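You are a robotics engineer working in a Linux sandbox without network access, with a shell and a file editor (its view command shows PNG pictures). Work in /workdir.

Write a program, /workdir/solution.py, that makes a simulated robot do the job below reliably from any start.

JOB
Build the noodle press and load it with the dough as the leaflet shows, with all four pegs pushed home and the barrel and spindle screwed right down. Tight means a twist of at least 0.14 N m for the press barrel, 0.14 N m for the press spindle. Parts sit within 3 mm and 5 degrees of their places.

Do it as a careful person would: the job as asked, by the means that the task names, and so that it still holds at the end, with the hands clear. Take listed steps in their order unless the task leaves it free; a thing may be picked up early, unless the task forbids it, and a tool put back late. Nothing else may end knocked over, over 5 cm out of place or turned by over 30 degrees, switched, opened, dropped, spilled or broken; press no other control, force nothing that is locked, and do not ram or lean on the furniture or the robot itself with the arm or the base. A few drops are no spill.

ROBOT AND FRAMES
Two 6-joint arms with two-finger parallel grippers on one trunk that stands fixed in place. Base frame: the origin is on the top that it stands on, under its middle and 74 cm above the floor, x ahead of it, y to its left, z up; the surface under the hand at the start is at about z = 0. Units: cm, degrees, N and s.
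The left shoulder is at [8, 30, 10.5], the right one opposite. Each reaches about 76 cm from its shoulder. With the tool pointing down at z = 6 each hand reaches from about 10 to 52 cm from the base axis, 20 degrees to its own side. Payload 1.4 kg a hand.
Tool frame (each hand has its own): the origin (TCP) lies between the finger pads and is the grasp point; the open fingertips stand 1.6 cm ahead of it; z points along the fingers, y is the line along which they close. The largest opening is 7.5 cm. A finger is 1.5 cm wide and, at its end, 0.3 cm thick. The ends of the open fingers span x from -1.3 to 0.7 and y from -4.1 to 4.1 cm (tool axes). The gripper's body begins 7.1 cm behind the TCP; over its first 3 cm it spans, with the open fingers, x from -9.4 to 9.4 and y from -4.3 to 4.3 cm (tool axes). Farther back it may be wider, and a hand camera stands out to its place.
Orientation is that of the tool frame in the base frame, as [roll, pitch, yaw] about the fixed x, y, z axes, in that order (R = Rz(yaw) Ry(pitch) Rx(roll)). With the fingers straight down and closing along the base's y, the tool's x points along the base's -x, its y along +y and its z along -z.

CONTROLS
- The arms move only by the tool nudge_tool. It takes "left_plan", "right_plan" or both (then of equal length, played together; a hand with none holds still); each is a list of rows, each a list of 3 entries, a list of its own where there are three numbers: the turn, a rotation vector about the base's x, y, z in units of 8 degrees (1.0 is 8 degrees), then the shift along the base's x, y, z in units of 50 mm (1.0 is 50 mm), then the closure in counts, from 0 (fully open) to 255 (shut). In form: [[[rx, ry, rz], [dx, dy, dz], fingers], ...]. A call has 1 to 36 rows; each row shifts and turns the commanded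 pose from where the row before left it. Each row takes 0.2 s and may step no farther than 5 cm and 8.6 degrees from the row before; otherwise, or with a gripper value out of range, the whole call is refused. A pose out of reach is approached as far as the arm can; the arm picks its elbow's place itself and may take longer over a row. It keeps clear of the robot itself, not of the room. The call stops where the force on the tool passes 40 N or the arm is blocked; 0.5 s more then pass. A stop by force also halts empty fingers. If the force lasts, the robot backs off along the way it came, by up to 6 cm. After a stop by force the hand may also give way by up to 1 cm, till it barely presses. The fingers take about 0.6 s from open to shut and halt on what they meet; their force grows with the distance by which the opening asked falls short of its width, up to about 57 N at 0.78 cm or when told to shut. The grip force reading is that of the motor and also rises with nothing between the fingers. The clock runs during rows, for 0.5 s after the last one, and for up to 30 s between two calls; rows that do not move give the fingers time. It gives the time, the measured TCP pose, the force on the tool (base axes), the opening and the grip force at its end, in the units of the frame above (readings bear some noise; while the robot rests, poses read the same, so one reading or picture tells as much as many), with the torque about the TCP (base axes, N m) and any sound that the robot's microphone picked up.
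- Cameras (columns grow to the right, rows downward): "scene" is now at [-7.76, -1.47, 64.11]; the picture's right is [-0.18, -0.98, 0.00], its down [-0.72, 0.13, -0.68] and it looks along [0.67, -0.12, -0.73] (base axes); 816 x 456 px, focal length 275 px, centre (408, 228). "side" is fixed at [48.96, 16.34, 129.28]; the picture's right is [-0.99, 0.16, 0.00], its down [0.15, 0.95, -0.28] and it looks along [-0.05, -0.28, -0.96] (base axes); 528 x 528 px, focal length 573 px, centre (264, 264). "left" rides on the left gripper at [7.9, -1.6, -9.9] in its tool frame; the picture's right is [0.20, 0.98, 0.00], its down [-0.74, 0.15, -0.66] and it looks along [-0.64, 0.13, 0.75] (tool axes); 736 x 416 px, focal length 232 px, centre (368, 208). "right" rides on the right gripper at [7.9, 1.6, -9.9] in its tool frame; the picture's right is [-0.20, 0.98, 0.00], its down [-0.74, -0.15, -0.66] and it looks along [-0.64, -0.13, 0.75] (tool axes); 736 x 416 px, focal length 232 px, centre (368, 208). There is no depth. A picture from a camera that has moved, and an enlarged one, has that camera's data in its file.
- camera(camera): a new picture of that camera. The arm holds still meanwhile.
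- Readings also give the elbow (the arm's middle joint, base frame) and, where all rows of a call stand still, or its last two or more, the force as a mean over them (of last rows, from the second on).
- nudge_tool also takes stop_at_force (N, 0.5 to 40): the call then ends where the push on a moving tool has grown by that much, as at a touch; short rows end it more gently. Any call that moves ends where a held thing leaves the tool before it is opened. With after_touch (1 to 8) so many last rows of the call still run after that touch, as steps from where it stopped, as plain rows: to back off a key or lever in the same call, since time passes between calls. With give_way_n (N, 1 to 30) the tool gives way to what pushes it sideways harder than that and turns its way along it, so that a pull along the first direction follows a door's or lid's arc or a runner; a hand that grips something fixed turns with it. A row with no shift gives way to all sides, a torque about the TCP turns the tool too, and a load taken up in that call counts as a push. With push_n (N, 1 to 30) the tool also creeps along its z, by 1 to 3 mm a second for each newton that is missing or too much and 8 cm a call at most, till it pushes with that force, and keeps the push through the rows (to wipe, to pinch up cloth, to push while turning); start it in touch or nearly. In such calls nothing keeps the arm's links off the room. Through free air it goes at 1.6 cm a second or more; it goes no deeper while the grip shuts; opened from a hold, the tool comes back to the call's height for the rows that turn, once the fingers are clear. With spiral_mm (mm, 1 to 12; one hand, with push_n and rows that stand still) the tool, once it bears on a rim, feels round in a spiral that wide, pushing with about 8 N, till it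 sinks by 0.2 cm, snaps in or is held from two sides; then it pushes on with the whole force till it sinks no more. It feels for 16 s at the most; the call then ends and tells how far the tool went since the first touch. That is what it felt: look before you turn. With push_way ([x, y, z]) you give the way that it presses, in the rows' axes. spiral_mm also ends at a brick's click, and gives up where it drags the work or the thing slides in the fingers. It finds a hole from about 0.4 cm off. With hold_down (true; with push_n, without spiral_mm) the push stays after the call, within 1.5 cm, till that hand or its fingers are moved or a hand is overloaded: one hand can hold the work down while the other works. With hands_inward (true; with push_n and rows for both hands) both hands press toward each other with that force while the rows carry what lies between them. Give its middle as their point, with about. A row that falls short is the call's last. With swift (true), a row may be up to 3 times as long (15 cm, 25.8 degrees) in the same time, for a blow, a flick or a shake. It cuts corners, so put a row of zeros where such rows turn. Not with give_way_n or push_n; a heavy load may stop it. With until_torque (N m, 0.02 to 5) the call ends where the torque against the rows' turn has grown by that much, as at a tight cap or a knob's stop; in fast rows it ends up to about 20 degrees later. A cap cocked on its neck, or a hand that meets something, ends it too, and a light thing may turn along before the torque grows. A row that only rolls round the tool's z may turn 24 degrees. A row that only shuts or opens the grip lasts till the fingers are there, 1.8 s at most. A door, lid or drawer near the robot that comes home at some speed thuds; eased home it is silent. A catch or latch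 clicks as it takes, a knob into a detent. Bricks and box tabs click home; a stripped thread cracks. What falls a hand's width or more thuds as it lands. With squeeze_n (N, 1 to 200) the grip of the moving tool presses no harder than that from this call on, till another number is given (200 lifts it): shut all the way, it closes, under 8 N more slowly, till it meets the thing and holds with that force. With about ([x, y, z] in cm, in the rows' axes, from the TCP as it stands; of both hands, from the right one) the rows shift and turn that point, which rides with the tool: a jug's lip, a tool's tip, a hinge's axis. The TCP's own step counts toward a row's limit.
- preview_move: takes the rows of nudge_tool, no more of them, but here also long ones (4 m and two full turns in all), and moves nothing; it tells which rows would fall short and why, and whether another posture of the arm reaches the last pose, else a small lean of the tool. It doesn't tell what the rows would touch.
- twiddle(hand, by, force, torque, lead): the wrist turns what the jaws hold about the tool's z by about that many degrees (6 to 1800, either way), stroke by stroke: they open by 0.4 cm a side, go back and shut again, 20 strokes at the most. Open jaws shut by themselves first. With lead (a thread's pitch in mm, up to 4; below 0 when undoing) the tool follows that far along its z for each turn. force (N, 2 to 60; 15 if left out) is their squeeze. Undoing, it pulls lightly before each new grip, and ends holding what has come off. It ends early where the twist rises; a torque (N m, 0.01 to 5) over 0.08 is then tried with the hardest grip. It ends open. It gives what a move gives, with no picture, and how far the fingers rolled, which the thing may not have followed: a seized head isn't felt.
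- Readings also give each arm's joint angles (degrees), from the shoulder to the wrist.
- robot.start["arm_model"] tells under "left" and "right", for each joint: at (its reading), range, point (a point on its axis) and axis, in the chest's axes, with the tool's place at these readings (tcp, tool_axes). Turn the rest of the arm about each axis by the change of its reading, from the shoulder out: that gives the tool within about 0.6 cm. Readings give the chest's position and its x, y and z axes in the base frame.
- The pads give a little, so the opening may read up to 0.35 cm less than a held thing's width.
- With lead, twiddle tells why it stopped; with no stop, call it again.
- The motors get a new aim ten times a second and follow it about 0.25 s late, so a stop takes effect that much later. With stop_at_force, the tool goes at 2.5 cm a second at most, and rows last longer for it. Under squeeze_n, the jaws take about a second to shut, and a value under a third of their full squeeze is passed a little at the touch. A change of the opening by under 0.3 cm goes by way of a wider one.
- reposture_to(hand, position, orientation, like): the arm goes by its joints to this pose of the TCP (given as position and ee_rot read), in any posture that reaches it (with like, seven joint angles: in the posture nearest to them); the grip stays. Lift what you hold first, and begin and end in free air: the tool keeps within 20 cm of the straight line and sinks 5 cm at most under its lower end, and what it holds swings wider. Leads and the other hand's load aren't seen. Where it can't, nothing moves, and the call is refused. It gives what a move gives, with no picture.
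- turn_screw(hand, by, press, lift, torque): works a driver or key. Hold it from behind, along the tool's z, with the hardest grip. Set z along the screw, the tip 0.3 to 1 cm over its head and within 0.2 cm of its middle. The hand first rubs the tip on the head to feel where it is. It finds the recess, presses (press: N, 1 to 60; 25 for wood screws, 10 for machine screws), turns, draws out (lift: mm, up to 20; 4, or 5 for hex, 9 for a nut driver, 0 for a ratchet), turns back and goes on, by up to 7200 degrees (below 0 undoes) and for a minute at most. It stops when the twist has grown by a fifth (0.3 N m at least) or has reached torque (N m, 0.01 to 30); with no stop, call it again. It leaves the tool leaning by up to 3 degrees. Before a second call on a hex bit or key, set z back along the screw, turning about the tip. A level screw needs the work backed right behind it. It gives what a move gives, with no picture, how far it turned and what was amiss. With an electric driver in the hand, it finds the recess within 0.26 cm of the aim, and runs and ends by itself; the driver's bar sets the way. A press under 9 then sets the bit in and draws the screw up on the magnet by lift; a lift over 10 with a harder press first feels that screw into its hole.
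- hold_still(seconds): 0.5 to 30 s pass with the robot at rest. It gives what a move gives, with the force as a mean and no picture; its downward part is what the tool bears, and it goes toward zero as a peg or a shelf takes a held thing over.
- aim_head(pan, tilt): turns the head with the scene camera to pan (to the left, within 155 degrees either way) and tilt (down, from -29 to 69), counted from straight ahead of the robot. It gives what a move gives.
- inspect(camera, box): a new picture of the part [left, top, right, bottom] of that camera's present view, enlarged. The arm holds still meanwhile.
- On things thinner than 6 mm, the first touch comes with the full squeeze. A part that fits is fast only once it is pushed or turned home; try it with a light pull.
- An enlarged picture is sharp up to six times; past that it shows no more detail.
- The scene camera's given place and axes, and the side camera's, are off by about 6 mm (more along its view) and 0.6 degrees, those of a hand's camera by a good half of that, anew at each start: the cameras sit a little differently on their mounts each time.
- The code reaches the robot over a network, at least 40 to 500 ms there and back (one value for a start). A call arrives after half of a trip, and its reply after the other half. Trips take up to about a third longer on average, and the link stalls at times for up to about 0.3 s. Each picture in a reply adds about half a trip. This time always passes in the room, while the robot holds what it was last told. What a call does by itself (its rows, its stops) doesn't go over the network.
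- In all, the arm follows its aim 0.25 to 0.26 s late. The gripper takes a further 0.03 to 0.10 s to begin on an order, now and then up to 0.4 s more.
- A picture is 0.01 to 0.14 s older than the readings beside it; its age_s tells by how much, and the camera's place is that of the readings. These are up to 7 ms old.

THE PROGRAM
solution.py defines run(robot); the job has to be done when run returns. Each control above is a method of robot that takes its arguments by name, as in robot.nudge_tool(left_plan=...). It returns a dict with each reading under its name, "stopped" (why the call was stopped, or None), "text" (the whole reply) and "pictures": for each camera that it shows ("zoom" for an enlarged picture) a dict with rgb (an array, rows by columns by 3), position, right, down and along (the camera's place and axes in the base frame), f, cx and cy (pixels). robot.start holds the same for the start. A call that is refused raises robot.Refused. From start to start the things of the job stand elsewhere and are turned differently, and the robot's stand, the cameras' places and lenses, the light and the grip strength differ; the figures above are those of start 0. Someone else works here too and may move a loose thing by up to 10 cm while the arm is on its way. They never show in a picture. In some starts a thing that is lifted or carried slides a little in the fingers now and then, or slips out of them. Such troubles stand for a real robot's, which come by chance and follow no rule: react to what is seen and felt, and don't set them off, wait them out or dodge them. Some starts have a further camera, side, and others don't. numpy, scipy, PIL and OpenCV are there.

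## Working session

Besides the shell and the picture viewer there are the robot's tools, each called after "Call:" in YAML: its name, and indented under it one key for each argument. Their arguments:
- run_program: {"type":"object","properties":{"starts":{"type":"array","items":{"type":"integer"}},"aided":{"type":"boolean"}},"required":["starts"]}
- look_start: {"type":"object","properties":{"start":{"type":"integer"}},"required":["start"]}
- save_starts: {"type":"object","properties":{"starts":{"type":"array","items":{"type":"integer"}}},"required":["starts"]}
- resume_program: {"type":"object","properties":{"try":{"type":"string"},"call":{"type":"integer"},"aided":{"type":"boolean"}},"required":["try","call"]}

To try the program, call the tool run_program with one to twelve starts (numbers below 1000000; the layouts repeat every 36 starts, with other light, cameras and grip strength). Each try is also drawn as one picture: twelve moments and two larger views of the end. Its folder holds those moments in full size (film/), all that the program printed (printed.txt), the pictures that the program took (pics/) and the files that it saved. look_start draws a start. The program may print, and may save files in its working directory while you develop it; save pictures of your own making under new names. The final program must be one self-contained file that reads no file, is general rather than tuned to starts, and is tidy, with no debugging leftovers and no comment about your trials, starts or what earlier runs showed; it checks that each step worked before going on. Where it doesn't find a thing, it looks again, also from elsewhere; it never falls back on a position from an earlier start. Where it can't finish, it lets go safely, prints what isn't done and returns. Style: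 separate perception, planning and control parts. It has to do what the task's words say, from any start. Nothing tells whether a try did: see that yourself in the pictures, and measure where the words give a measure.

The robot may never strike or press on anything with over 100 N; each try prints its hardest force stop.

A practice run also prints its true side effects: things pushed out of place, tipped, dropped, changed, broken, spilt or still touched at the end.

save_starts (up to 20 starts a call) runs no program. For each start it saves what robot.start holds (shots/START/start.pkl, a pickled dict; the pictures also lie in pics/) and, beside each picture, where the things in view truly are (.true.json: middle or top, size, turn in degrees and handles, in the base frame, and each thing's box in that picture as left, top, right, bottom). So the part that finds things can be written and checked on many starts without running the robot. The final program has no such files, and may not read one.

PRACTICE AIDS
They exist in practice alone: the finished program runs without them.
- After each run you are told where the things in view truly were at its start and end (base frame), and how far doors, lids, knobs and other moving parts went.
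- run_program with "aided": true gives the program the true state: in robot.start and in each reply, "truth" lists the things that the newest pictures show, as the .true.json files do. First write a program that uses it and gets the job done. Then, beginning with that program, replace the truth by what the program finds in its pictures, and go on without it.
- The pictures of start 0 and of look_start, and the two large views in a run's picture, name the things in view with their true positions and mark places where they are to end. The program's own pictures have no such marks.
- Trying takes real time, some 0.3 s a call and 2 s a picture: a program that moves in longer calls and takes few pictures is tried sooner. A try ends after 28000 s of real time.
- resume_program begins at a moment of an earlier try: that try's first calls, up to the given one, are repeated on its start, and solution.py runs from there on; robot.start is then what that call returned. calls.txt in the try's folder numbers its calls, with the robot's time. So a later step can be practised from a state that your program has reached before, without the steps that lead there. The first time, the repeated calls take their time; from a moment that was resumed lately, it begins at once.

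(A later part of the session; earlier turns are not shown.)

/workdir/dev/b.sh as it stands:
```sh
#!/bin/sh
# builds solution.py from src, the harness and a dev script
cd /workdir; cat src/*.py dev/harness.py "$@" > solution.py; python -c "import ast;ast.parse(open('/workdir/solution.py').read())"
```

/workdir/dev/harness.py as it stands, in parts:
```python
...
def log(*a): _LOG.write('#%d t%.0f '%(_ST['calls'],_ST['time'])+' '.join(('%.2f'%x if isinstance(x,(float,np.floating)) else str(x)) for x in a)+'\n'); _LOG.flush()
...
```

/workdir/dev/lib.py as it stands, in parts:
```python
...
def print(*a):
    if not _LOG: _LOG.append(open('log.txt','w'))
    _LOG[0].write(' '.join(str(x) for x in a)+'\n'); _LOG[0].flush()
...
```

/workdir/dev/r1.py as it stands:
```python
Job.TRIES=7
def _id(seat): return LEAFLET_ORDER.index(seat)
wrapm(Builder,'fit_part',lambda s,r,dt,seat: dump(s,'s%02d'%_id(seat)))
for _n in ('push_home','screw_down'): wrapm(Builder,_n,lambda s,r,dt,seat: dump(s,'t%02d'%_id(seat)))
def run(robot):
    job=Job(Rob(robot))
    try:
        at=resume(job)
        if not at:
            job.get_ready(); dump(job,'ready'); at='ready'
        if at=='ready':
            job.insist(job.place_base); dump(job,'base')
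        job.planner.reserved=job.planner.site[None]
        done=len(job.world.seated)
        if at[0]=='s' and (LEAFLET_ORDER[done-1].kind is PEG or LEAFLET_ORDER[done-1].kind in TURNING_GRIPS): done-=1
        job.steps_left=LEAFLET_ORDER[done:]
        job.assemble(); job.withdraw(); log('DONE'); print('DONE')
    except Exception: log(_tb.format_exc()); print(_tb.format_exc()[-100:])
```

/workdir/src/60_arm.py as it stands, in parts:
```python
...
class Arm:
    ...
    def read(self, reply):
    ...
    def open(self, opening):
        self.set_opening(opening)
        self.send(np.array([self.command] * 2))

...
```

View /workdir/pics/a.jpg

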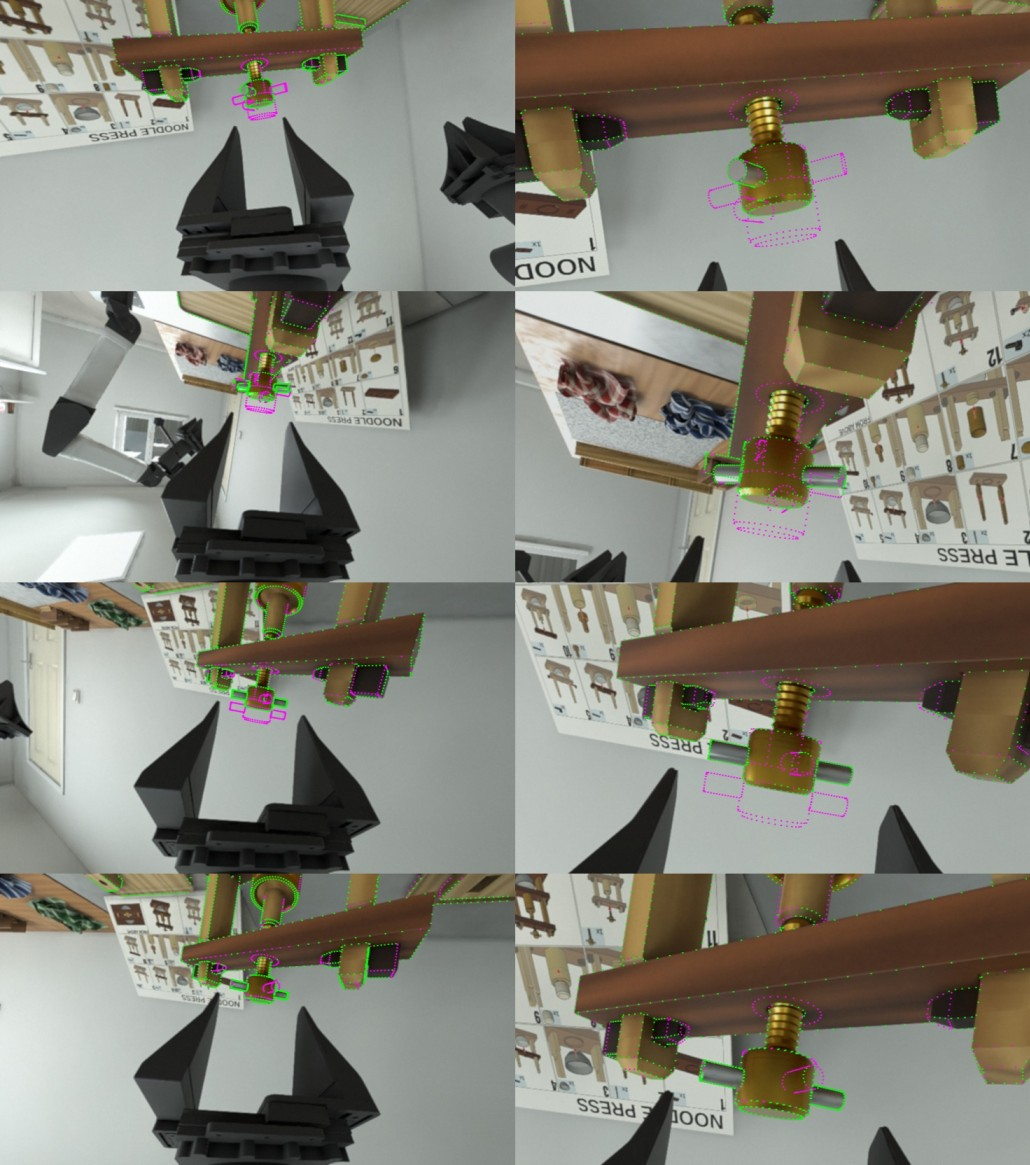

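```bash
cd /workdir; cat src/25_parts.py
```

```text
# ======================================================================
# Models: the parts of the press, where they go, and what else is on the table
# ======================================================================

# With a blind grip the hand camera can't see the part go into its seat.
Grip = namedtuple('Grip', 'pose width cost blind', defaults=[False])


def hand_at(point, heading, tilt, pad=(0.1, 0.9)):
    """The tool, leaning toward heading by tilt and closing level, with this spot (x, z) of its pads at point."""
    return shift(point) @ rot_z(heading) @ rot_y(180 - tilt) @ shift(-pad[0], 0, -pad[1])


def lowest_tip(T):
    return apply(T, [(x, 0, z) for x, z, _ in (FINGER_FRONT[0], FINGER_BACK[0])])[:, 2].min()


def tips_at(x, floor, heading, tilt):
    """Like hand_at, above the point (x, 0), with the fingertips reaching down to floor."""
    T = hand_at((x, 0, 0), heading, tilt)
    return shift(0, 0, floor - lowest_tip(T)) @ T


def hand_over(point, floor, heading, tilt, pad):
    """Like hand_at, but no deeper than a floor lets the fingertips come."""
    T = hand_at(point, heading, tilt, pad)
    return shift(0, 0, max(floor + 0.22 - lowest_tip(T), 0)) @ T


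LEANS = (-28, -18, 0, 20, 36, 46)      # how far the tool can lean when its fingertips are at the table

# A spot at which a part that has fallen over can be taken, and the axis along which the fingers shut there;
# a round spot has none.
Handle = namedtuple('Handle', 'point axis width')


class Kind:
    """A sort of thing. period is its symmetry about z in degrees, 0 if it is round.

    It is gripped with the force squeeze, under which a soft thing gets narrower by up to give.
    The spare grips only serve to move it from an awkward place; falls are the turns in which it may come to lie."""

    def __init__(self, name, shape, colour, period, grips=(), spare=(), falls=(), handles=(),
                 weight=0.0, squeeze=200.0, give=0.0):
        self.name, self.shape, self.colour, self.period = name, shape, colour, period
        self.weight, self.squeeze, self.give = weight, squeeze, give
        self.grips, self.spare, self.handles = list(grips), list(spare), handles
        self.turns = rot_z(np.arange(0, 360, period or 15))
        self.rests = [ORIGIN] + [self.laid(turn) for turn in falls]
        corners = shape.vertices()
        self.skin = shape.skin(max(0.9, np.ptp(corners, axis=0).max() / 14))
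        self.core = shape.core(30)
        self.bulk = length(np.ptp(corners, axis=0))
        foot = np.ptp(corners[corners[:, 2] < 0.1, :2], axis=0).min() / 2
        self.steady = 0.85 * np.arctan2(foot, self.core[:, 2].mean()) / RAD      # from this tilt it rights itself

    def laid(self, turn):
        """The thing turned so, with its lowest point on a surface and its middle over the origin."""
        middle = apply(turn, self.shape.middle())
        return shift(-middle[0], -middle[1], -apply(turn, self.shape.vertices())[:, 2].min()) @ turn

    def rescue_grips(self, T):
        """Grips from above on the thing as it lies at T."""
        corners, skin, grips = apply(T, self.shape.vertices()), apply(T, self.skin)[None], []
        floor = corners[:, 2].min()
        for handle in self.handles:
            across = unit(np.cross(T[:3, 2], UP) + 1e-6 * T[:3, 1]) if handle.axis is None else T[:3, :3] @ handle.axis
            point, slope = apply(T, handle.point), abs(across[2])
            deep, shallow = [(0.5, (-0.2, 0.2))], [(0.9, (0.1, 0.9))]
            pads = deep * int(point[2] - floor > 1.3 and slope < 0.55) + shallow * int(slope * handle.width < 0.7)
            width = min(handle.width, np.ptp(corners[:, :2] @ unit(across[:2])))
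            hand = pads and hand_shape(width + 0.5)
            for (cost, pad), side, lean in itertools.product(pads, (-90, 90), LEANS):
                tool = hand_over(point, floor, azimuth(across) + side, lean, pad)
                if Obstacles([(hand, tool)]).gap(skin)[0] > 0:
                    grips.append(Grip(inverse(T) @ tool, width, cost))
        return grips

    def falls_to(self, T):
        """The tilt at which the thing comes to rest when it is let go at T, and how far it tips on the way."""
        rests = self.rests[:1] if tilt_of(T) < self.steady else self.rests[1:] or [rot_y(180)]
        cosine, tilt = max((np.max((rest @ self.turns)[:, 2, :3] @ T[2, :3]), tilt_of(rest)) for rest in rests)
        return tilt, np.arccos(min(cosine, 1)) / RAD

    def hanging(self, grip):
        """Cost and pose of the ways to let the thing go from a grip just over a surface, the best first."""
        poses = [(0.0, ORIGIN)] + [(abs(swing) / 40, self.laid(rot_y(180 - lean) @ rot_x(swing) @ inverse(grip.pose)))
                                   for lean in LEANS + (-58, -48, -38, 10, 54, 62) for swing in (0, -38, 38)]
        options = []
        for cost, T in poses:
            spare = spare_height(T @ grip.pose, grip.width + 1.8)
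            drop = 0.2 - spare if spare < 0 else 0
            if drop < 1.4:
                cost += np.dot(self.falls_to(T), (1 / 8, 1 / 15)) + 2 * drop
                options.append((cost, shift(drop * UP) @ T if drop else T))
        return sorted(options, key=lambda option: option[0])

    def righting_grips(self, T):
        """The rescue grips in which the thing can be laid down more nearly upright than it is at T."""
        return [grip for grip in self.rescue_grips(T)
                if any(self.falls_to(rest)[0] < self.falls_to(T)[0] - 30 for _, rest in self.hanging(grip)[:1])]


X, Y, Z = np.eye(3)
POST_X = 8.0
BASE_TOP, TENON = 2.7, 2.0
BED_Z, BEAM_Z, POST_TOP = 8.8, 21.4, 26.0
BED_TOP, BEAM_TOP = BED_Z + 1.7, BEAM_Z + 2.0
COLLAR_TOP = BED_Z + 2.57
DIE_Z = COLLAR_TOP - 0.54
DOUGH_Z = DIE_Z + 1.5
PLUNGER_Z = DOUGH_Z + 2.8
BARREL_TOP = BED_TOP + 6.2


def board(half_width, height, slot):
    shape = Shape(0.5).loft([(0, 11.5, half_width), (height, 11.5, half_width)])
    for side in (-1, 1):
        shape.loop(rectangle(0.86, slot, height, side * POST_X), 1.6)
    shape.spacing = 0.3
    return shape


def make_base():
    shape = board(5.5, BASE_TOP, 1.56).lathe([(3.5, BASE_TOP, 0.2), (3.5, 3.2, 0.25)])
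    grips = [Grip(tips_at(0, BASE_TOP + 0.05, heading, tilt), 7.0, (tilt / 25) ** 2)
             for heading in range(0, 360, 15) for tilt in (0, 10, 20, 30, 40)]
    return Kind('base', shape, 'red wood', 180, grips, weight=6.7)


def make_post():
    shape = Shape(0.4).loft([(0, 0.5, 1.2), (0.4, 0.8, 1.5), (TENON, 0.8, 1.5), (TENON, 0.8, 2.79), (8.1, 0.8, 2.79),
                             (8.1, 0.8, 1.8), (20.2, 0.8, 1.8), (20.7, 0.8, 1.5), (20.7, 0.8, 1.2), (24.8, 0.8, 1.2),
                             (25.3, 0.5, 0.9)])
    for x, z in itertools.product((-0.8, 0.8), (9.86, 22.68)):
        shape.loop([(x, -0.54, z), (x, 0.54, z), (x, 0.54, z + 1.1), (x, -0.54, z + 1.1)], 1.6)
    grips = [Grip(hand_at((0, y, z), 90, tilt, (0, 0.2)), 1.6, abs(tilt - 62) / 30)
             for y, z, tilt in ((-1.8, 7.0, 60), (-1.8, 6.3, 60), (-1.7, 6.8, 65), (-1.5, 6.6, 70))]
    spare = [Grip(hand_at((0, 0, z), 90, tilt, (0, -0.3)), 1.6, 1.0)
             for z, tilt in ((16, 50), (12.5, 62), (12.5, 75), (12.5, 90), (16, 90))]
    spare += [Grip(hand_at((0, 0, 12.5), 0, tilt, (0.2, 1.1)), 3.6, 1.5 + abs(tilt - 75) / 60)
              for tilt in (55, 70, 90, 110)]
    return Kind('post', shape, 'pale wood', 180, grips, spare, [rot_y(90)], [Handle((0, 0, z), Y, 3.6) for z in (11, 16)],
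                weight=1.0)


def make_bowl():
    shape = Shape(0.35).lathe([(2.95, 0, 1), (4.73, 2.24, 0.15), (5.0, 4.4, 1.6)])
    wall = shift(4.8, 0, 3.6) @ rot_y(7) @ shift(0, 0, -3.6)
    grips = [Grip(wall @ tips_at(0, 2.8, heading, tilt), 0.3, abs(tilt) / 40)
             for heading in (-90, 90) for tilt in (0, 15, 30, 42)]
    return Kind('bowl', shape, 'steel', 0, grips, weight=0.8, squeeze=30)


def make_bed():
    shape = board(2.8, 1.7, 1.88).lathe([(1.95, 1.7, 0.8), (1.95, 2.57, 1.5)])
    shape.ring(1.6, 2.57, 1.5)
    grips = [Grip(tips_at(0, 1.78, heading, tilt), 3.9, abs(heading - 90) / 90)
             for heading in range(0, 180, 15) for tilt in (0, 20, 35, 41, 47)]
    return Kind('bed', shape, 'red wood', 180, grips, weight=2.2)


def make_beam():
    shape = board(2.1, 2.0, 1.27)
    shape.ring(1.4, 2.0, 1.5)
    shape.ring(0.75, 2.0, 1.5)
    grips = [Grip(tips_at(x, 0.35, 0, tilt), 4.2, abs(x) / 3, True)
             for x in (0, -2.5) for tilt in (-15, 0, 20, 35, 41, 46)]
    grips += [Grip(tips_at(0, 0.7, 0, 50), 4.2, 0.5, True)]
    return Kind('beam', shape, 'red wood', 180, grips, [], [rot_x(90)], [Handle((0, 0, 1), Z, 2.0)], weight=1.9)


def make_peg():
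    shape = Shape(0.2).loft([(0.03, 0.77, 0.77), (1.77, 0.77, 0.77)], shift(-1.6, 0, 0), 0.25)
    shape.loft([(-0.83, 0.46, 0.47), (1.7, 0.46, 0.47), (2.4, 0.26, 0.26)], shift(0, 0, 0.46) @ rot_y(90), 0.25)
    grips = [Grip(tips_at(-1.7, 0.3, 0, tilt), 1.55, 0) for tilt in (-15, 0, 20, 35, 43, 47)]
    grips += [Grip(tips_at(-1.6, 0.3, 180, tilt), 1.55, 0.3) for tilt in (-15, 0, 20, 35)]
    grips += [Grip(tips_at(-1.6, 1.02, heading, tilt), 1.55, 0.6) for heading in (-90, 90) for tilt in (32, 40, 47)]
    spare = [Grip(tips_at(-1.6, 0.3, heading, -28), 1.55, 0.2) for heading in (0, 180)]
    spare += [Grip(tips_at(-1.6, 1.02, heading, tilt), 1.55, 0.6) for heading in (-90, 90) for tilt in (-20, 0, 16)]
    spare += [Grip(tips_at(x, 0.2, heading, tilt), 0.93, 0.7)
              for x in (0.4, 1.3) for heading in (0, 180) for tilt in (-20, 0, 20)]
    falls = [rot_y(nose) @ rot_x(roll) for roll, nose in ((90, 4), (-90, 4), (180, 0), (180, 18), (0, -90))]
    handles = [Handle((0, 0, 0.55), X, 4.77), Handle((0.6, 0, 0.46), Y, 0.93), Handle((-1.6, 0, 0.9), Y, 1.55),
               Handle((-1.6, 0, 0.9), Z, 1.75)]
    return Kind('peg', shape, 'dark wood', 360, grips, spare, falls, handles, weight=0.1)


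# The open hand round a peg's head and its post, above the shaft; the hand shuts to push the peg home.
PINCHES = [Grip(tips_at(-1.4, 1.25, heading, tilt), 5.7, abs(tilt - 75) / 40)
           for heading in (-90, 90) for tilt in (45, 55, 65, 75, 86)]


def make_die():
    shape = Shape(0.2).lathe([(1.38, 0, 0.4), (1.57, 0.2, 0.4), (1.57, 0.54, 0), (1.95, 0.54, 1), (1.95, 1.35, 0.4),
                              (1.8, 1.5, 0.6)])
    grips = [Grip(tips_at(0, 0.75, 0, tilt), 3.9, abs(tilt - 15) / 40) for tilt in (0, 15, 30, 42)]
    return Kind('die', shape, 'brass', 0, grips, [], [rot_y(180)], [Handle((0, 0, 0.9), None, 3.9)], weight=1.0, squeeze=30)


def make_barrel():
    shape = Shape(0.25).lathe([(2.4, 0, 1), (2.4, 6.2, 1)])
    shape.ring(2.15, 6.2, 1.5)
    grips = [Grip(tips_at(0, 3.4, 0, tilt), 4.8, abs(tilt - 35) / 40) for tilt in (0, 20, 35, 45, 55)]
    return Kind('barrel', shape, 'brass', 0, grips, [], [rot_y(90)],
                [Handle((0, 0, 3.6), None, 4.8), Handle((0, 0, 3.1), Z, 6.2)], weight=2.4, squeeze=30)


def make_dough():
    shape = Shape(0.2).lathe([(1.49, 0, 0.3), (1.8, 0.3, 0.6), (1.8, 2.5, 0.6), (1.49, 2.8, 0.6)])
    grips = [Grip(tips_at(0, 1.3, 0, tilt), 3.6, abs(tilt - 25) / 40) for tilt in (0, 20, 32, 45)]
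    return Kind('dough', shape, 'white', 0, grips, [], [rot_y(90)],
                [Handle((0, 0, 1.6), None, 3.6), Handle((0, 0, 1.4), Z, 2.8)], weight=0.3, squeeze=1, give=0.5)


def make_plunger():
    shape = Shape(0.2).lathe([(1.72, 0, 0.3), (1.9, 0.18, 0.6), (1.9, 1.4, 1), (1.0, 1.4, 0.4), (1.0, 4.6, 0.4),
                              (0.8, 4.8, 0.4)])
    grips = [Grip(tips_at(0, 2.6, 0, tilt), 2.0, abs(tilt - 25) / 40) for tilt in (0, 20, 32, 45, 55)]
    return Kind('plunger', shape, 'pale wood', 0, grips, [], [rot_y(105)],
                [Handle((0, 0, 3.3), None, 2.0), Handle((0, 0, 0.9), None, 3.8)], weight=0.2, squeeze=25)


SPINDLE_BAR = Shape(0.12).lathe([(0.4, 1.45, 0.4), (0.4, 3.0, 1)], shift(0, 0, 6.6) @ rot_y(90))
SPINDLE_BAR = SPINDLE_BAR.joined(SPINDLE_BAR, rot_z(180))


def make_spindle():
    shape = Shape(0.25).lathe([(0.65, 0, 1), (0.65, 5.5, 0), (1.5, 5.5, 1), (1.5, 7.5, 0.5), (1.3, 7.7, 0.6)])
    shape = shape.joined(SPINDLE_BAR, ORIGIN)
    grips = [Grip(tips_at(0, 5.6, heading, tilt), 3.0, abs(heading) / 40)
             for heading in (-20, 0, 20) for tilt in (0, 20, 38, 46, 54)]
    grips += [Grip(hand_at((0, 0, 6.6), 90, tilt, (-0.1, 0.6)), 6.0, 2) for tilt in (40, 48, 56, 64, 72)]
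    handles = [Handle((0, 0, 6.6), X, 6.0)] + [Handle((0, 0, z), None, 1.3) for z in (2.5, 4.0)]
    falls = [rot_x(tilt) @ rot_z(roll) for tilt, roll in ((81, -25), (81, 0), (81, 25), (90, -22), (90, 22))]
    return Kind('spindle', shape, 'brass', 180, grips, [], falls, handles, weight=2.0)


TRAY_FLOOR, TRAY_RIM = 0.5, 1.3
RACK = shift([(-4.5, 11, 0.6), (4.5, 11, 0.6)])      # where the posts stand in the frame tray's block


def make_tray(name):
    """A tray with its block; the leaflet stands behind the one for the fittings."""
    shape = Shape(1.0)
    for side in (-1, 1):
        shape.block((12.3 * side, -16.7, 0), (12.72 * side, 16.7, TRAY_RIM - 0.1))
        shape.block((-12.7, 16.3 * side, 0), (12.7, 16.72 * side, TRAY_RIM - 0.1))
        for x, y, z in ((12.88, 16.87, TRAY_RIM), (12.75, 16.78, 0.05)):
            shape.line((x * side, -15, z), (x * side, 15, z), 1.5)
            shape.line((-11, y * side, z), (11, y * side, z), 1.5)
    shape.spacing = 0.6
    if name == 'frame tray':
        shape.loft([(TRAY_FLOOR, 8, 3), (2.6, 8, 3)], shift(0, 11, 0), 0.5)
    else:
        shape.loft([(TRAY_FLOOR, 2.2, 2.2), (3.1, 2.2, 2.2)], shift(7.5, 11, 0), 0.5)
    kind = Kind(name, shape, 'tray wood', 360)
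    kind.core = np.array([(x, y, TRAY_FLOOR) for x in np.linspace(-11, 11, 6) for y in np.linspace(-15, 15, 7)])
    return kind


BASE, POST, BOWL, BED, BEAM, PEG = make_base(), make_post(), make_bowl(), make_bed(), make_beam(), make_peg()
DIE, BARREL, DOUGH, PLUNGER, SPINDLE = make_die(), make_barrel(), make_dough(), make_plunger(), make_spindle()
FRAME_TRAY, FITTINGS_TRAY = make_tray('frame tray'), make_tray('fittings tray')
KIT = {BASE: 1, BED: 1, BEAM: 1, POST: 2, BOWL: 1, BARREL: 1, DIE: 1, SPINDLE: 1, DOUGH: 1, PLUNGER: 1, PEG: 4}


TURNING_GRIPS = {BARREL: [Grip(tips_at(0, 3.6, 0, tilt), 4.8, tilt / 100) for tilt in (10, 20, 30, 40, 50)],
                 SPINDLE: [Grip(hand_at((0, 0, 6.6), 0, tilt, (-0.35, 0.25)), 6.0, tilt / 100)
                           for tilt in (42, 48, 55, 62)]}
PITCH = 0.25


class Seat:
    """A part's place in the base's frame.

    The part comes from the direction entry, meets the press when it is travel cm away,
    and stays in the hand till it is drop cm away; it may stop short of that by slack."""

    def __init__(self, name, kind, pose, entry, travel, drop, slack):
        self.name, self.kind, self.pose = name, kind, pose
        self.entry, self.travel, self.drop, self.slack = entry, travel, drop, slack

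    def offset(self, distance):
        """The shift from the seat of a part that is so far away; a peg comes down onto the board that it slides on."""
        rise = 0.05 + 0.55 * max(distance - self.travel - 0.3, 0) if self.kind is PEG else 0
        return distance * self.entry + rise * UP

    def distance(self, T):
        return (T[:3, 3] - self.pose[:3, 3]) @ self.entry

    def holds(self, T):
        """Whether a part at T sits as it should when it is let go."""
        aside = length(T[:3, 3] - self.pose[:3, 3] - self.distance(T) * self.entry)
        if self.kind is PEG:
            return self.distance(T) < 2.6 and aside < 0.55 and distance_between(T, self.pose)[1] < 14
        if self.kind in TURNING_GRIPS:
            return self.distance(T) < self.drop + 0.4 and aside < 0.6 and tilt_of(T) < 6
        return self.distance(T) < 0.25 and aside < 0.45 and tilt_of(T) < 4.5


def seat_from_above(name, kind, x, z, meets, drop=0.0, slack=0.35):
    return Seat(name, kind, shift(x, 0, z), UP, meets - z, drop, slack)


def peg_seat(name, side, z):
    pose = shift(side * POST_X, 0, z) @ rot_z(90 + 90 * side)
    return Seat(name, PEG, pose, np.array([side, 0.0, 0.0]), 3.2, 1.8, 0.65)


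LEAFLET_ORDER = [
    seat_from_above('first post', POST, -POST_X, BASE_TOP - TENON, BASE_TOP),
    seat_from_above('second post', POST, POST_X, BASE_TOP - TENON, BASE_TOP),
    seat_from_above('bowl', BOWL, 0, BASE_TOP, BASE_TOP + 0.5),
    seat_from_above('bed', BED, 0, BED_Z, POST_TOP),
    peg_seat('first lower peg', -1, BED_TOP),
    peg_seat('second lower peg', 1, BED_TOP),
    seat_from_above('die', DIE, 0, DIE_Z, COLLAR_TOP, slack=0.46),
    seat_from_above('barrel', BARREL, 0, BED_TOP, DOUGH_Z, 0.55),
    seat_from_above('dough', DOUGH, 0, DOUGH_Z, BARREL_TOP, BARREL_TOP - DOUGH_Z - 0.95),
    seat_from_above('plunger', PLUNGER, 0, PLUNGER_Z, BARREL_TOP),
    seat_from_above('beam', BEAM, 0, BEAM_Z, POST_TOP),
    peg_seat('first upper peg', -1, BEAM_TOP),
    peg_seat('second upper peg', 1, BEAM_TOP),
    seat_from_above('spindle', SPINDLE, 0, PLUNGER_Z + 5.2, BEAM_TOP, 0.9)]
```

```bash
cd /workdir; grep -n "MISHAP\|STOPPED\|CHECK\|INJECT\|STATE\|PLAN\|FOUND" runs/039_start1/log.txt | cut -c1-200 | sed -n '/STATE s09/,/STATE s10/p' | head -30; grep -n "beam\|BEAM" src/20_shapes.py
```

```text
594:#604 t1412 STATE s09 real 1496 rss 409
595:#604 t1412  PLAN left beam (30.88 51.01 0.43 y101.6 t0.4) cost 1.7 grip 11 w4.2 tool tilt 46 head 102 put None cpu 0.0
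606:#613 t1443 INJECT drop beam (39.91 14.65 26.19 y-46.8 t12.0)
608:#615 t1447 MISHAP Mishap the part has left the fingers send < follow < _go < travel < insert < fit_part < do_step < insist
612:#627 t1453   FOUND [] cpu 2.1
615:#629 t1468   CHECK k0629 beam q sure=0.67 sure=0.56 col=0.00 NONE
620:#641 t1477   FOUND [] cpu 2.0
622:#643 t1490   FOUND [] cpu 0.0
624:#645 t1497   FOUND [] cpu 0.0
626:#647 t1504   FOUND [('beam', '(39.93 16.69 2.34 y92.6 t89.3)')] cpu 1.2
627:#647 t1504  PLAN left beam (39.93 16.69 2.34 y92.6 t89.3) cost 5.3 grip 13 w2.0 tool tilt 18 head 93 put (30.50 32.28 4.19 y10.5 t51.4) cpu 0.4
647:#666 t1546   FOUND [('beam', '(31.20 27.72 -0.05 y11.8 t0.1)')] cpu 0.4
648:#666 t1546  PLAN left beam (31.20 27.72 -0.05 y11.8 t0.1) cost 4.9 grip 5 w4.2 tool tilt 46 head 12 put None cpu 0.0
670:#687 t1593   CHECK k0687 beam q mera=0.69 sure=0.66 sure=0.68 [-0.04 0.07 -0.02 | -0.1 0.1 -0.3] (-0.04 0.07 21.38 y179.7 t0.1) True
671:#687 t1593 STATE s10 real 1684 rss 463
```

```bash
cd /workdir; for d in runs/03[3-9]_start*; do [ -f $d/log.txt ] || continue; python - "$d" <<'E'
import sys,re
d=sys.argv[1]; L=open(d+'/log.txt').read().splitlines(); last='';out=[];inj=False
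for l in L:
    if ' PLAN ' in l: last=l.split('PLAN')[1].split()[1]; inj=False
    if 'INJECT' in l: inj=True
    if 'MISHAP' in l and not inj and ('left the fingers' in l or 'slip' in l or 'slid' in l or 'not in the' in l or 'lost' in l):
        out.append(last+':'+l.split('MISHAP')[1].strip()[7:110].replace('the part has left the fingers','LEFT').replace(' < ','<'))
print(d, 'DONE' if any(l.endswith('DONE') for l in L) else '-', out)
E
done
```

```text
runs/033_start4 - []
runs/034_start4 - []
runs/035_start4 - []
runs/036_start0 - []
runs/036_start1 DONE []
runs/036_start10 - []
runs/036_start11 - []
runs/036_start12 - []
runs/036_start2 - []
runs/036_start3 - []
runs/036_start5 - []
runs/036_start6 - []
runs/036_start7 - []
runs/036_start8 DONE []
runs/036_start9 - []
runs/037_start1 - []
runs/037_start37 - []
runs/037_start44 - []
runs/037_start73 - []
runs/037_start8 - []
runs/037_start80 - []
runs/038_start11 DONE []
runs/038_start13 - []
runs/038_start14 DONE []
runs/038_start17 - []
runs/038_start18 - []
runs/038_start20 DONE ['right:stopped in row 5 (right hand): the held thing left the tool; the commanded pose is now the measured one']
runs/038_start3 DONE []
runs/038_start5 DONE ['peg:LEFT send<follow<go<travel<put_down<make<take_for<fit_part<do_', 'peg:stopped in row 1 (right hand): the held thing left the tool; the commanded pose is now the measured one']
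runs/038_start6 DONE []
runs/038_start9 - ['spindle:LEFT send<follow<trace<slide<pick<make<take_for<fit_part<do_st', 'spindle:stopped in row 1 (right hand): the held thing left the tool; the commanded pose is now the measured one']
runs/039_start0 - []
runs/039_start1 - []
runs/039_start13 - []
runs/039_start17 - []
runs/039_start18 DONE []
runs/039_start2 - []
runs/039_start4 - []
runs/039_start7 - ['dough:stopped in row 6 (right hand): the held thing left the tool; the commanded pose is now the measured one']
runs/039_start8 - []
runs/039_start9 DONE []
```

```bash
cd /workdir; cat src/60_arm.py src/70_skills.py
```

```text
# ======================================================================
# Control: one arm
# ======================================================================

LOST = 'left the tool'      # the robot's words for a held thing that has slipped


class Mishap(Exception):
    """Something went otherwise than planned; a new look and another try may mend it."""

    def __init__(self, text, suspect=None):
        super().__init__(text)
        self.suspect = suspect      # a thing that isn't where it was thought to be


class Arm:
    """Moves an arm to true poses, making up for the lag of its joints."""
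    ROW = np.array([3.8, 6.5, 12.0])      # cm, degrees of the tool and degrees of a joint in a row at full pace
    GIVE = np.array([0.72, 0.72, 0.72, 5.7, 5.7, 5.7])      # degrees that a joint gives for each N m

    def __init__(self, robot, side):
        self.robot, self.side, self.model = robot, side, ArmModel(side)
        self.linkage = self.model.linkage
        self.q = None
        self.read(robot.start)
        self.command = self.linkage.tool(self.q)
        self.aim = self.q                   # the posture last asked for
        self.sense = np.zeros(6)            # the way that each joint last turned
        self.friction = np.array([0.22, 0.3, 0.25, 0.4, 0.27, 0.27])
        self.trim = np.zeros(6)
        self.fingers = 0
        self.held = None                    # a thing whose pose is given in the tool's frame
        self.grip = None
        self.taken = self.gripped = None    # the held thing's pose and the opening when it last came to rest
        self.fingers_seen = False

    def read(self, reply):
        roll, pitch, yaw = reply[self.side + '_ee_rot']
        q = self.linkage.solve(shift(reply[self.side + '_position']) @ rot_z(yaw) @ rot_y(pitch) @ rot_x(roll))
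        if not np.isfinite(q).all():
            q = np.delete(reply[self.side + '_joint angles'], 2)
        if self.q is not None:
            self.model.travel(self.q, q)
        self.q, self.opening = q, reply[self.side + '_opening']
        self.torque = np.array(reply[self.side + '_wrist_torque'])

    @property
    def tool(self):
        return self.model.tool(self.q)

    def carry(self, thing):
        self.held, self.taken, self.gripped = thing, thing and thing.T, self.opening
        self.model.load = thing.kind.weight if thing else 0.0

    def load_points(self):
        return apply(self.held.T, self.held.kind.skin) if self.held else None

    def droop(self, q):
        return self.GIVE * (self.linkage.gravity(q, self.model.load) - self.linkage.gravity(q, 0.0))

    def send(self, commands, **options):
        """Plays commanded poses, one to a row. A few rows that the robot cuts short are passed over."""
        patience = 4
        while len(commands):
            commands = self.within_rows(commands)
            some = commands[:36]
            steps = step_between(np.r_[self.command[None], some[:-1]], some)
            rows = [[(step[:3] / (8 * RAD)).tolist(), (step[3:] / 5).tolist(), self.fingers] for step in steps]
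            try:
                reply = self.robot.nudge_tool(**{self.side + '_plan': rows}, **options)
            except self.robot.Refused as refusal:
                reply = dict(self.robot.hold_still(seconds=0.5), stopped=str(refusal))
            self.read(reply)
            stopped, short = reply['stopped'], re.search(r'out of reach.*?row (\d+)', reply['text'])
            self.command = self.linkage.tool(self.q - self.droop(self.q)) if stopped or short else some[-1]
            if LOST in (stopped or '') and not self.held and patience:      # it is known, or no part was carried
                commands, patience = commands[int(re.search(r'row (\d+)|$', stopped)[1] or 1) - 1:], patience - 1
                continue
            commands = commands[int(short[1]) + 1 if short else 36:]
            patience -= bool(short)
            if short and not (patience > 0 and len(commands)):
                stopped = 'the arm fell short of a pose'
            if self.held and LOST in (stopped or ''):
                self.read(self.robot.hold_still(seconds=2))
            if self.held and self.opening < max(self.gripped - 0.7, self.gripped / 2):
                self.carry(None)
                stopped = stopped or 'the part has left the fingers'
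            if stopped:
                self.aim, self.trim, self.sense = self.q, np.zeros(6), np.zeros(6)
                self.command = self.linkage.tool(self.q - self.droop(self.q))
                raise Mishap(stopped)

    def timed(self, postures, pace):
        """Postures for rows along a chain of postures, starting and ending gently."""
        fine = np.concatenate([np.linspace(a, b, int(np.abs(b - a).max() / 2) + 1, endpoint=False)
                               for a, b in zip(postures, postures[1:])] + [postures[-1:]])
        tools = self.linkage.tool(fine)
        steps = step_between(tools[:-1], tools[1:])
        sizes = np.c_[np.linalg.norm(steps[:, 3:], axis=1), np.linalg.norm(steps[:, :3], axis=1) / RAD,
                      np.abs(np.diff(fine, axis=0)).max(1)]
        clock = np.r_[0, np.cumsum((sizes / self.ROW).max(1) / pace + 1e-9)]
        for count in itertools.count(1):
            speeds = np.minimum(1, np.minimum(np.arange(1, count + 1), np.arange(count, 0, -1)) / 3.5)
            if speeds.sum() >= clock[-1]:
                times = np.cumsum(speeds) * clock[-1] / speeds.sum()
                return np.stack([np.interp(times, clock, column) for column in fine.T], 1)

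    def follow(self, postures, pace=1.0, free=True, **options):
        """Goes through postures. free says that the move ends touching nothing, so that its lag tells something."""
        start = self.aim
        rows = self.timed(np.r_[start[None], postures], pace)
        lags, anchor = [], start
        for q in rows:
            turned = np.abs(q - anchor) > 0.07
            self.sense = np.where(turned, np.sign(q - anchor), self.sense)
            anchor = np.where(turned, q, anchor)
            lags.append(self.friction * self.sense + self.trim * np.exp(-(length(q - start) / 25) ** 2))
        self.trim = lags[-1] - self.friction * self.sense
        self.aim = rows[-1]
        commands = self.linkage.tool(rows + lags - self.droop(rows))
        self.send(np.r_[commands, commands[-1:]], **options)
        if free:
            miss, far = self.aim - self.q, np.abs(self.aim - start) > 2
            lesson = np.clip(0.2 * miss * self.sense, -0.06, 0.06) * far
            self.friction = np.clip(self.friction + lesson, 0.08, 0.9)
            unexplained = miss - np.clip(0.5 * miss, -0.2, 0.2)
            self.trim = np.clip(self.trim + unexplained - lesson * self.sense, -3, 3)

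    def within_rows(self, commands):
        """The commands, with poses put between those that lie too far apart for one row."""
        chain = np.r_[self.command[None], commands]
        steps = step_between(chain[:-1], chain[1:])
        counts = np.maximum(np.linalg.norm(steps[:, 3:], axis=1) / 4.9, np.linalg.norm(steps[:, :3], axis=1) / RAD / 8.4)
        return np.concatenate([moved(T, np.outer(np.arange(1, n + 1) / n, step))
                               for T, step, n in zip(chain, steps, counts.astype(int) + 1)])

    def trace(self, poses, pace=0.4, free=True, **options):
        """Moves the tool through true poses."""
        postures = self.model.solve(poses)
        if np.any(self.linkage.margin(postures) < -3):
            raise Mishap('a pose is out of reach')
        self.follow(postures, pace, free, **options)

    def slide(self, T, pace=0.4, free=True, **options):
        """Moves the tool straight to a true pose."""
        self.trace(straight(self.model.tool(self.aim), T), pace, free, **options)

    def shake_loose(self):
        """Rocks the joints less and less, which leaves them in the middle of their friction's play."""
        swing = np.outer((1, -0.8, 0.6, -0.45, 0.3, -0.15, 0, 0), (2 * self.friction + 0.2) * (1, 1, -1, 1, 1, 1))
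        self.sense = np.zeros(6)
        self.send(self.linkage.tool(self.aim + self.trim - self.droop(self.aim) + swing))
        self.trim = np.clip(self.trim + 0.8 * (self.aim - self.q), -3, 3)

    def settle(self, T, tolerance=0.1, tries=3):
        """Slides to a pose in free air, and corrects what the joints' friction leaves over."""
        self.slide(T)
        for _ in range(tries):
            if self.off(T) < tolerance:
                break
            self.shake_loose()

    def off(self, T):
        """How far the fingers, and what they hold, are from where they would be with the tool at T."""
        points = np.array([(0, -3, 1), (0, 3, 1)])
        if self.held:
            points = np.r_[points, apply(self.held.T, self.held.shape.vertices())]
        return np.linalg.norm(apply(self.tool, points) - apply(T, points), axis=1).max()

    def set_opening(self, opening):
        """The fingers take this opening during the next move."""
        self.fingers = int(round(255 * (1 - min(opening, OPEN) / OPEN)))

    def open(self, opening):
        self.set_opening(opening)
        self.send(np.array([self.command] * 2))

    def shut(self, squeeze):
        self.set_opening(0.0)
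        for _ in range(4):
            before = self.opening
            self.send(np.array([self.command] * 3), squeeze_n=squeeze)
            if squeeze > 8 or abs(self.opening - before) < 0.05:
                break


# ======================================================================
# Control: taking, carrying and setting down
# ======================================================================

class Hands:
    """The skills that move parts about the table."""

    def __init__(self, robot):
        self.robot, self.world = robot, World()
        self.arms = [Arm(robot, 'left'), Arm(robot, 'right')]
        self.eyes = Eyes(robot, self.world, self.arms)
        self.planner = Planner(self.world, self.arms)

    def fold_arms(self):
        """Draws both arms in and up, out of the scene camera's way, before anything is known of the table."""
        for arm in self.arms:
            heading = arm.q[0]
            arm.set_opening(OPEN)
            for posture in ([heading, -18, 85, 80, 90, 0], np.r_[heading, FOLDED], Planner.PARK):
                arm.follow(np.array([posture]))

    def travel(self, arm, goal, opening=None):
        """Goes to a posture by a free way; the other arm makes room first."""
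        for other in self.arms:
            if other is not arm:
                self.park(other)
        self.go(arm, goal, opening)

    def room(self, arm):
        other = self.other(arm)
        return Room(arm.model, self.world.bodies() + [(arm_shape(other.model, other.q), ORIGIN)])

    def go(self, arm, goal, opening=None):
        way = self.room(arm).route(arm.aim, goal, max(arm.opening, opening or 0), arm.load_points())
        if opening:
            arm.set_opening(opening)
        arm.follow(way[1:], 0.7 if arm.held else 1.0)

    def other(self, arm):
        return self.arms[1 - self.arms.index(arm)]

    @staticmethod
    def is_parked(arm):
        return np.abs(arm.aim - Planner.PARK).max() < 2

    def park(self, arm):
        if not self.is_parked(arm):
            self.go(arm, Planner.PARK)

    def calibrate(self, arm):
        """Lets the hand camera see the table from several postures, to learn the arm's errors."""
        tray = self.world.one(FRAME_TRAY if arm.side == 'left' else FITTINGS_TRAY)
        base = self.world.one(BASE) or tray
        good = 0
        for target, variant in ((tray, 0), (tray, 1), (base, 2), (base, 1), (tray, 2), (base, 0), (tray, 3)):
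            for posture in self.planner.viewpoints(arm, target.centre, variant)[:1]:
                self.travel(arm, posture, OPEN)
                if not arm.fingers_seen:
                    arm.fingers_seen = self.eyes.calibrate_fingers(arm)
                good += self.eyes.look(arm)
            if good == 4:
                return
        if good < 2:
            raise Stuck('the %s hand camera does not show the things on the table' % arm.side)

    def calibrate_arms(self):
        for arm in self.arms:
            self.calibrate(arm)

    def search(self, spots, blind):
        """Searches with the hands' cameras while parts are missing, first where the scene camera is blind."""
        worth = np.where(blind, 1.0, 0.06)
        options = self.world.missing() and [(arm, q, self.eyes.near_sight(arm, q, spots))
                                            for arm in self.arms for q in self.planner.lookouts(arm)]
        for _ in range(16):
            if not self.world.missing() or not options:
                return
            gains = [worth @ shown * (0.7 if self.is_parked(arm) else 1.0) for arm, _, shown in options]
            arm, q, shown = options.pop(int(np.argmax(gains)))
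            worth[shown] *= 0.15
            try:
                self.travel(arm, q, OPEN)
            except Stuck:
                continue
            self.eyes.search_near(arm)

    def clear_hands(self):
        """Gets both hands empty and out of the way."""
        for arm in self.arms:
            if not self.is_parked(arm):
                self.planner.shunned.append(arm.tool)
                arm.slide(self.room(arm).way_out(arm.tool, arm.opening, arm.load_points()))
            if arm.held:
                self.put_down(arm, self.planner.spot_for(arm))
        for arm in self.arms:
            self.park(arm)

    def approach(self, arm, part, hold):
        """Brings the open hand before a part and looks at it; gives the hold as it is now."""
        opening = opening_for(hold.grip.width)
        self.travel(arm, arm.model.solve(hold.back), opening)
        for _ in range(3):
            before = part.T
            if not self.eyes.look(arm, part, apply(part.T, part.shape.vertices()) if part.kind.bulk < 12 else None):
                raise Mishap('the %s is not where it was' % part.kind.name, part)
            motion = part.T @ inverse(before)
            hold = hold._replace(tool=motion @ hold.tool, back=motion @ hold.back, part=motion @ hold.part)
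            move, turn = distance_between(arm.tool, hold.back)
            if move > 1.5 or turn > 12 or tilt_of(motion) > 7:
                raise Mishap('the %s is not as it was' % part.kind.name)
            if move < 0.6 and turn < 4:
                break
            arm.slide(hold.back)
        return hold

    def pick(self, arm, part, hold):
        kind, hold = part.kind, self.approach(arm, part, hold)
        way_in = step_between(hold.tool, hold.back)
        arm.settle(moved(hold.tool, way_in * 0.4), 0.15, 2)
        arm.slide(moved(hold.tool, way_in * 0.03), 0.2)
        if arm.off(hold.tool) > 0.25:
            arm.slide(moved(hold.tool, way_in * 0.03), 0.2)
        if kind is BASE:      # its ring is so low that the fingertips have to rest on the board
            arm.slide(shift(-0.4 * UP) @ hold.tool, 0.1, False)
        arm.shut(kind.squeeze)
        if not -0.55 - kind.give < arm.opening - hold.grip.width < 0.35:
            gripped = arm.opening
            arm.open(opening_for(max(gripped, hold.grip.width)))
            arm.slide(hold.back)
            raise Mishap('the fingers shut to %.1f cm on the %s' % (gripped, kind.name), part if gripped < 0.4 else None)
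        planned = inverse(hold.grip.pose)
        off = step_between(planned, inverse(arm.tool) @ hold.part) * [0, 1, 0, 1, 0, 1]
        self.world.things.remove(part)
        part.T, arm.grip = moved(planned, off), hold.grip
        arm.carry(part)
        lift = lift_for(kind, hold.part, self.world.bodies())
        arm.slide(shift(lift * UP) @ hold.tool, 0.15 if kind is BASE else 0.3)

    def put_down(self, arm, T):
        """Sets the held part on the table at T."""
        part = arm.held
        for _ in range(3):
            grip = arm.grip
            hold, = self.planner.on_table(arm, part, T, [grip])
            if np.isinf(hold.cost):
                raise Mishap('the %s cannot be set down there' % part.kind.name)
            self.travel(arm, arm.model.solve(shift(lift_for(part.kind) * UP) @ hold.tool))
            self.eyes.look(arm)
            if arm.grip is grip:
                break
        tool = hold.part @ inverse(part.T)
        arm.settle(shift(0.8 * UP) @ tool, 0.3, 2)
        arm.slide(shift(-0.12 * UP) @ tool, 0.15, False)
        self.release(arm, tool @ inverse(hold.tool) @ hold.back, FINGER_GAP)
        part.T = hold.part
        if tilt_of(part.T) < 1:
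            self.world.set_on_floor(part, UP)
            self.world.things.append(part)
        else:
            self.eyes.search_near(arm)

    def release(self, arm, back, gap):
        """Lets the surface take the held part's weight, opens, and backs off."""
        arm.carry(None)
        arm.follow(arm.aim[None], 0.2, False)
        arm.open(opening_for(arm.grip.width, gap))
        arm.slide(back)

    def make(self, move):
        self.pick(move.arm, move.part, move.take)
        if move.put is not None:
            self.put_down(move.arm, move.put)
```

```bash
cd /workdir; dev/b.sh dev/r1.py; grep -c INJECT solution.py; df -h /workdir | tail -1; du -sh runs
```

```text
0
/dev/vda        252G  4.5G   77G   6% /
2.9G	runs
```

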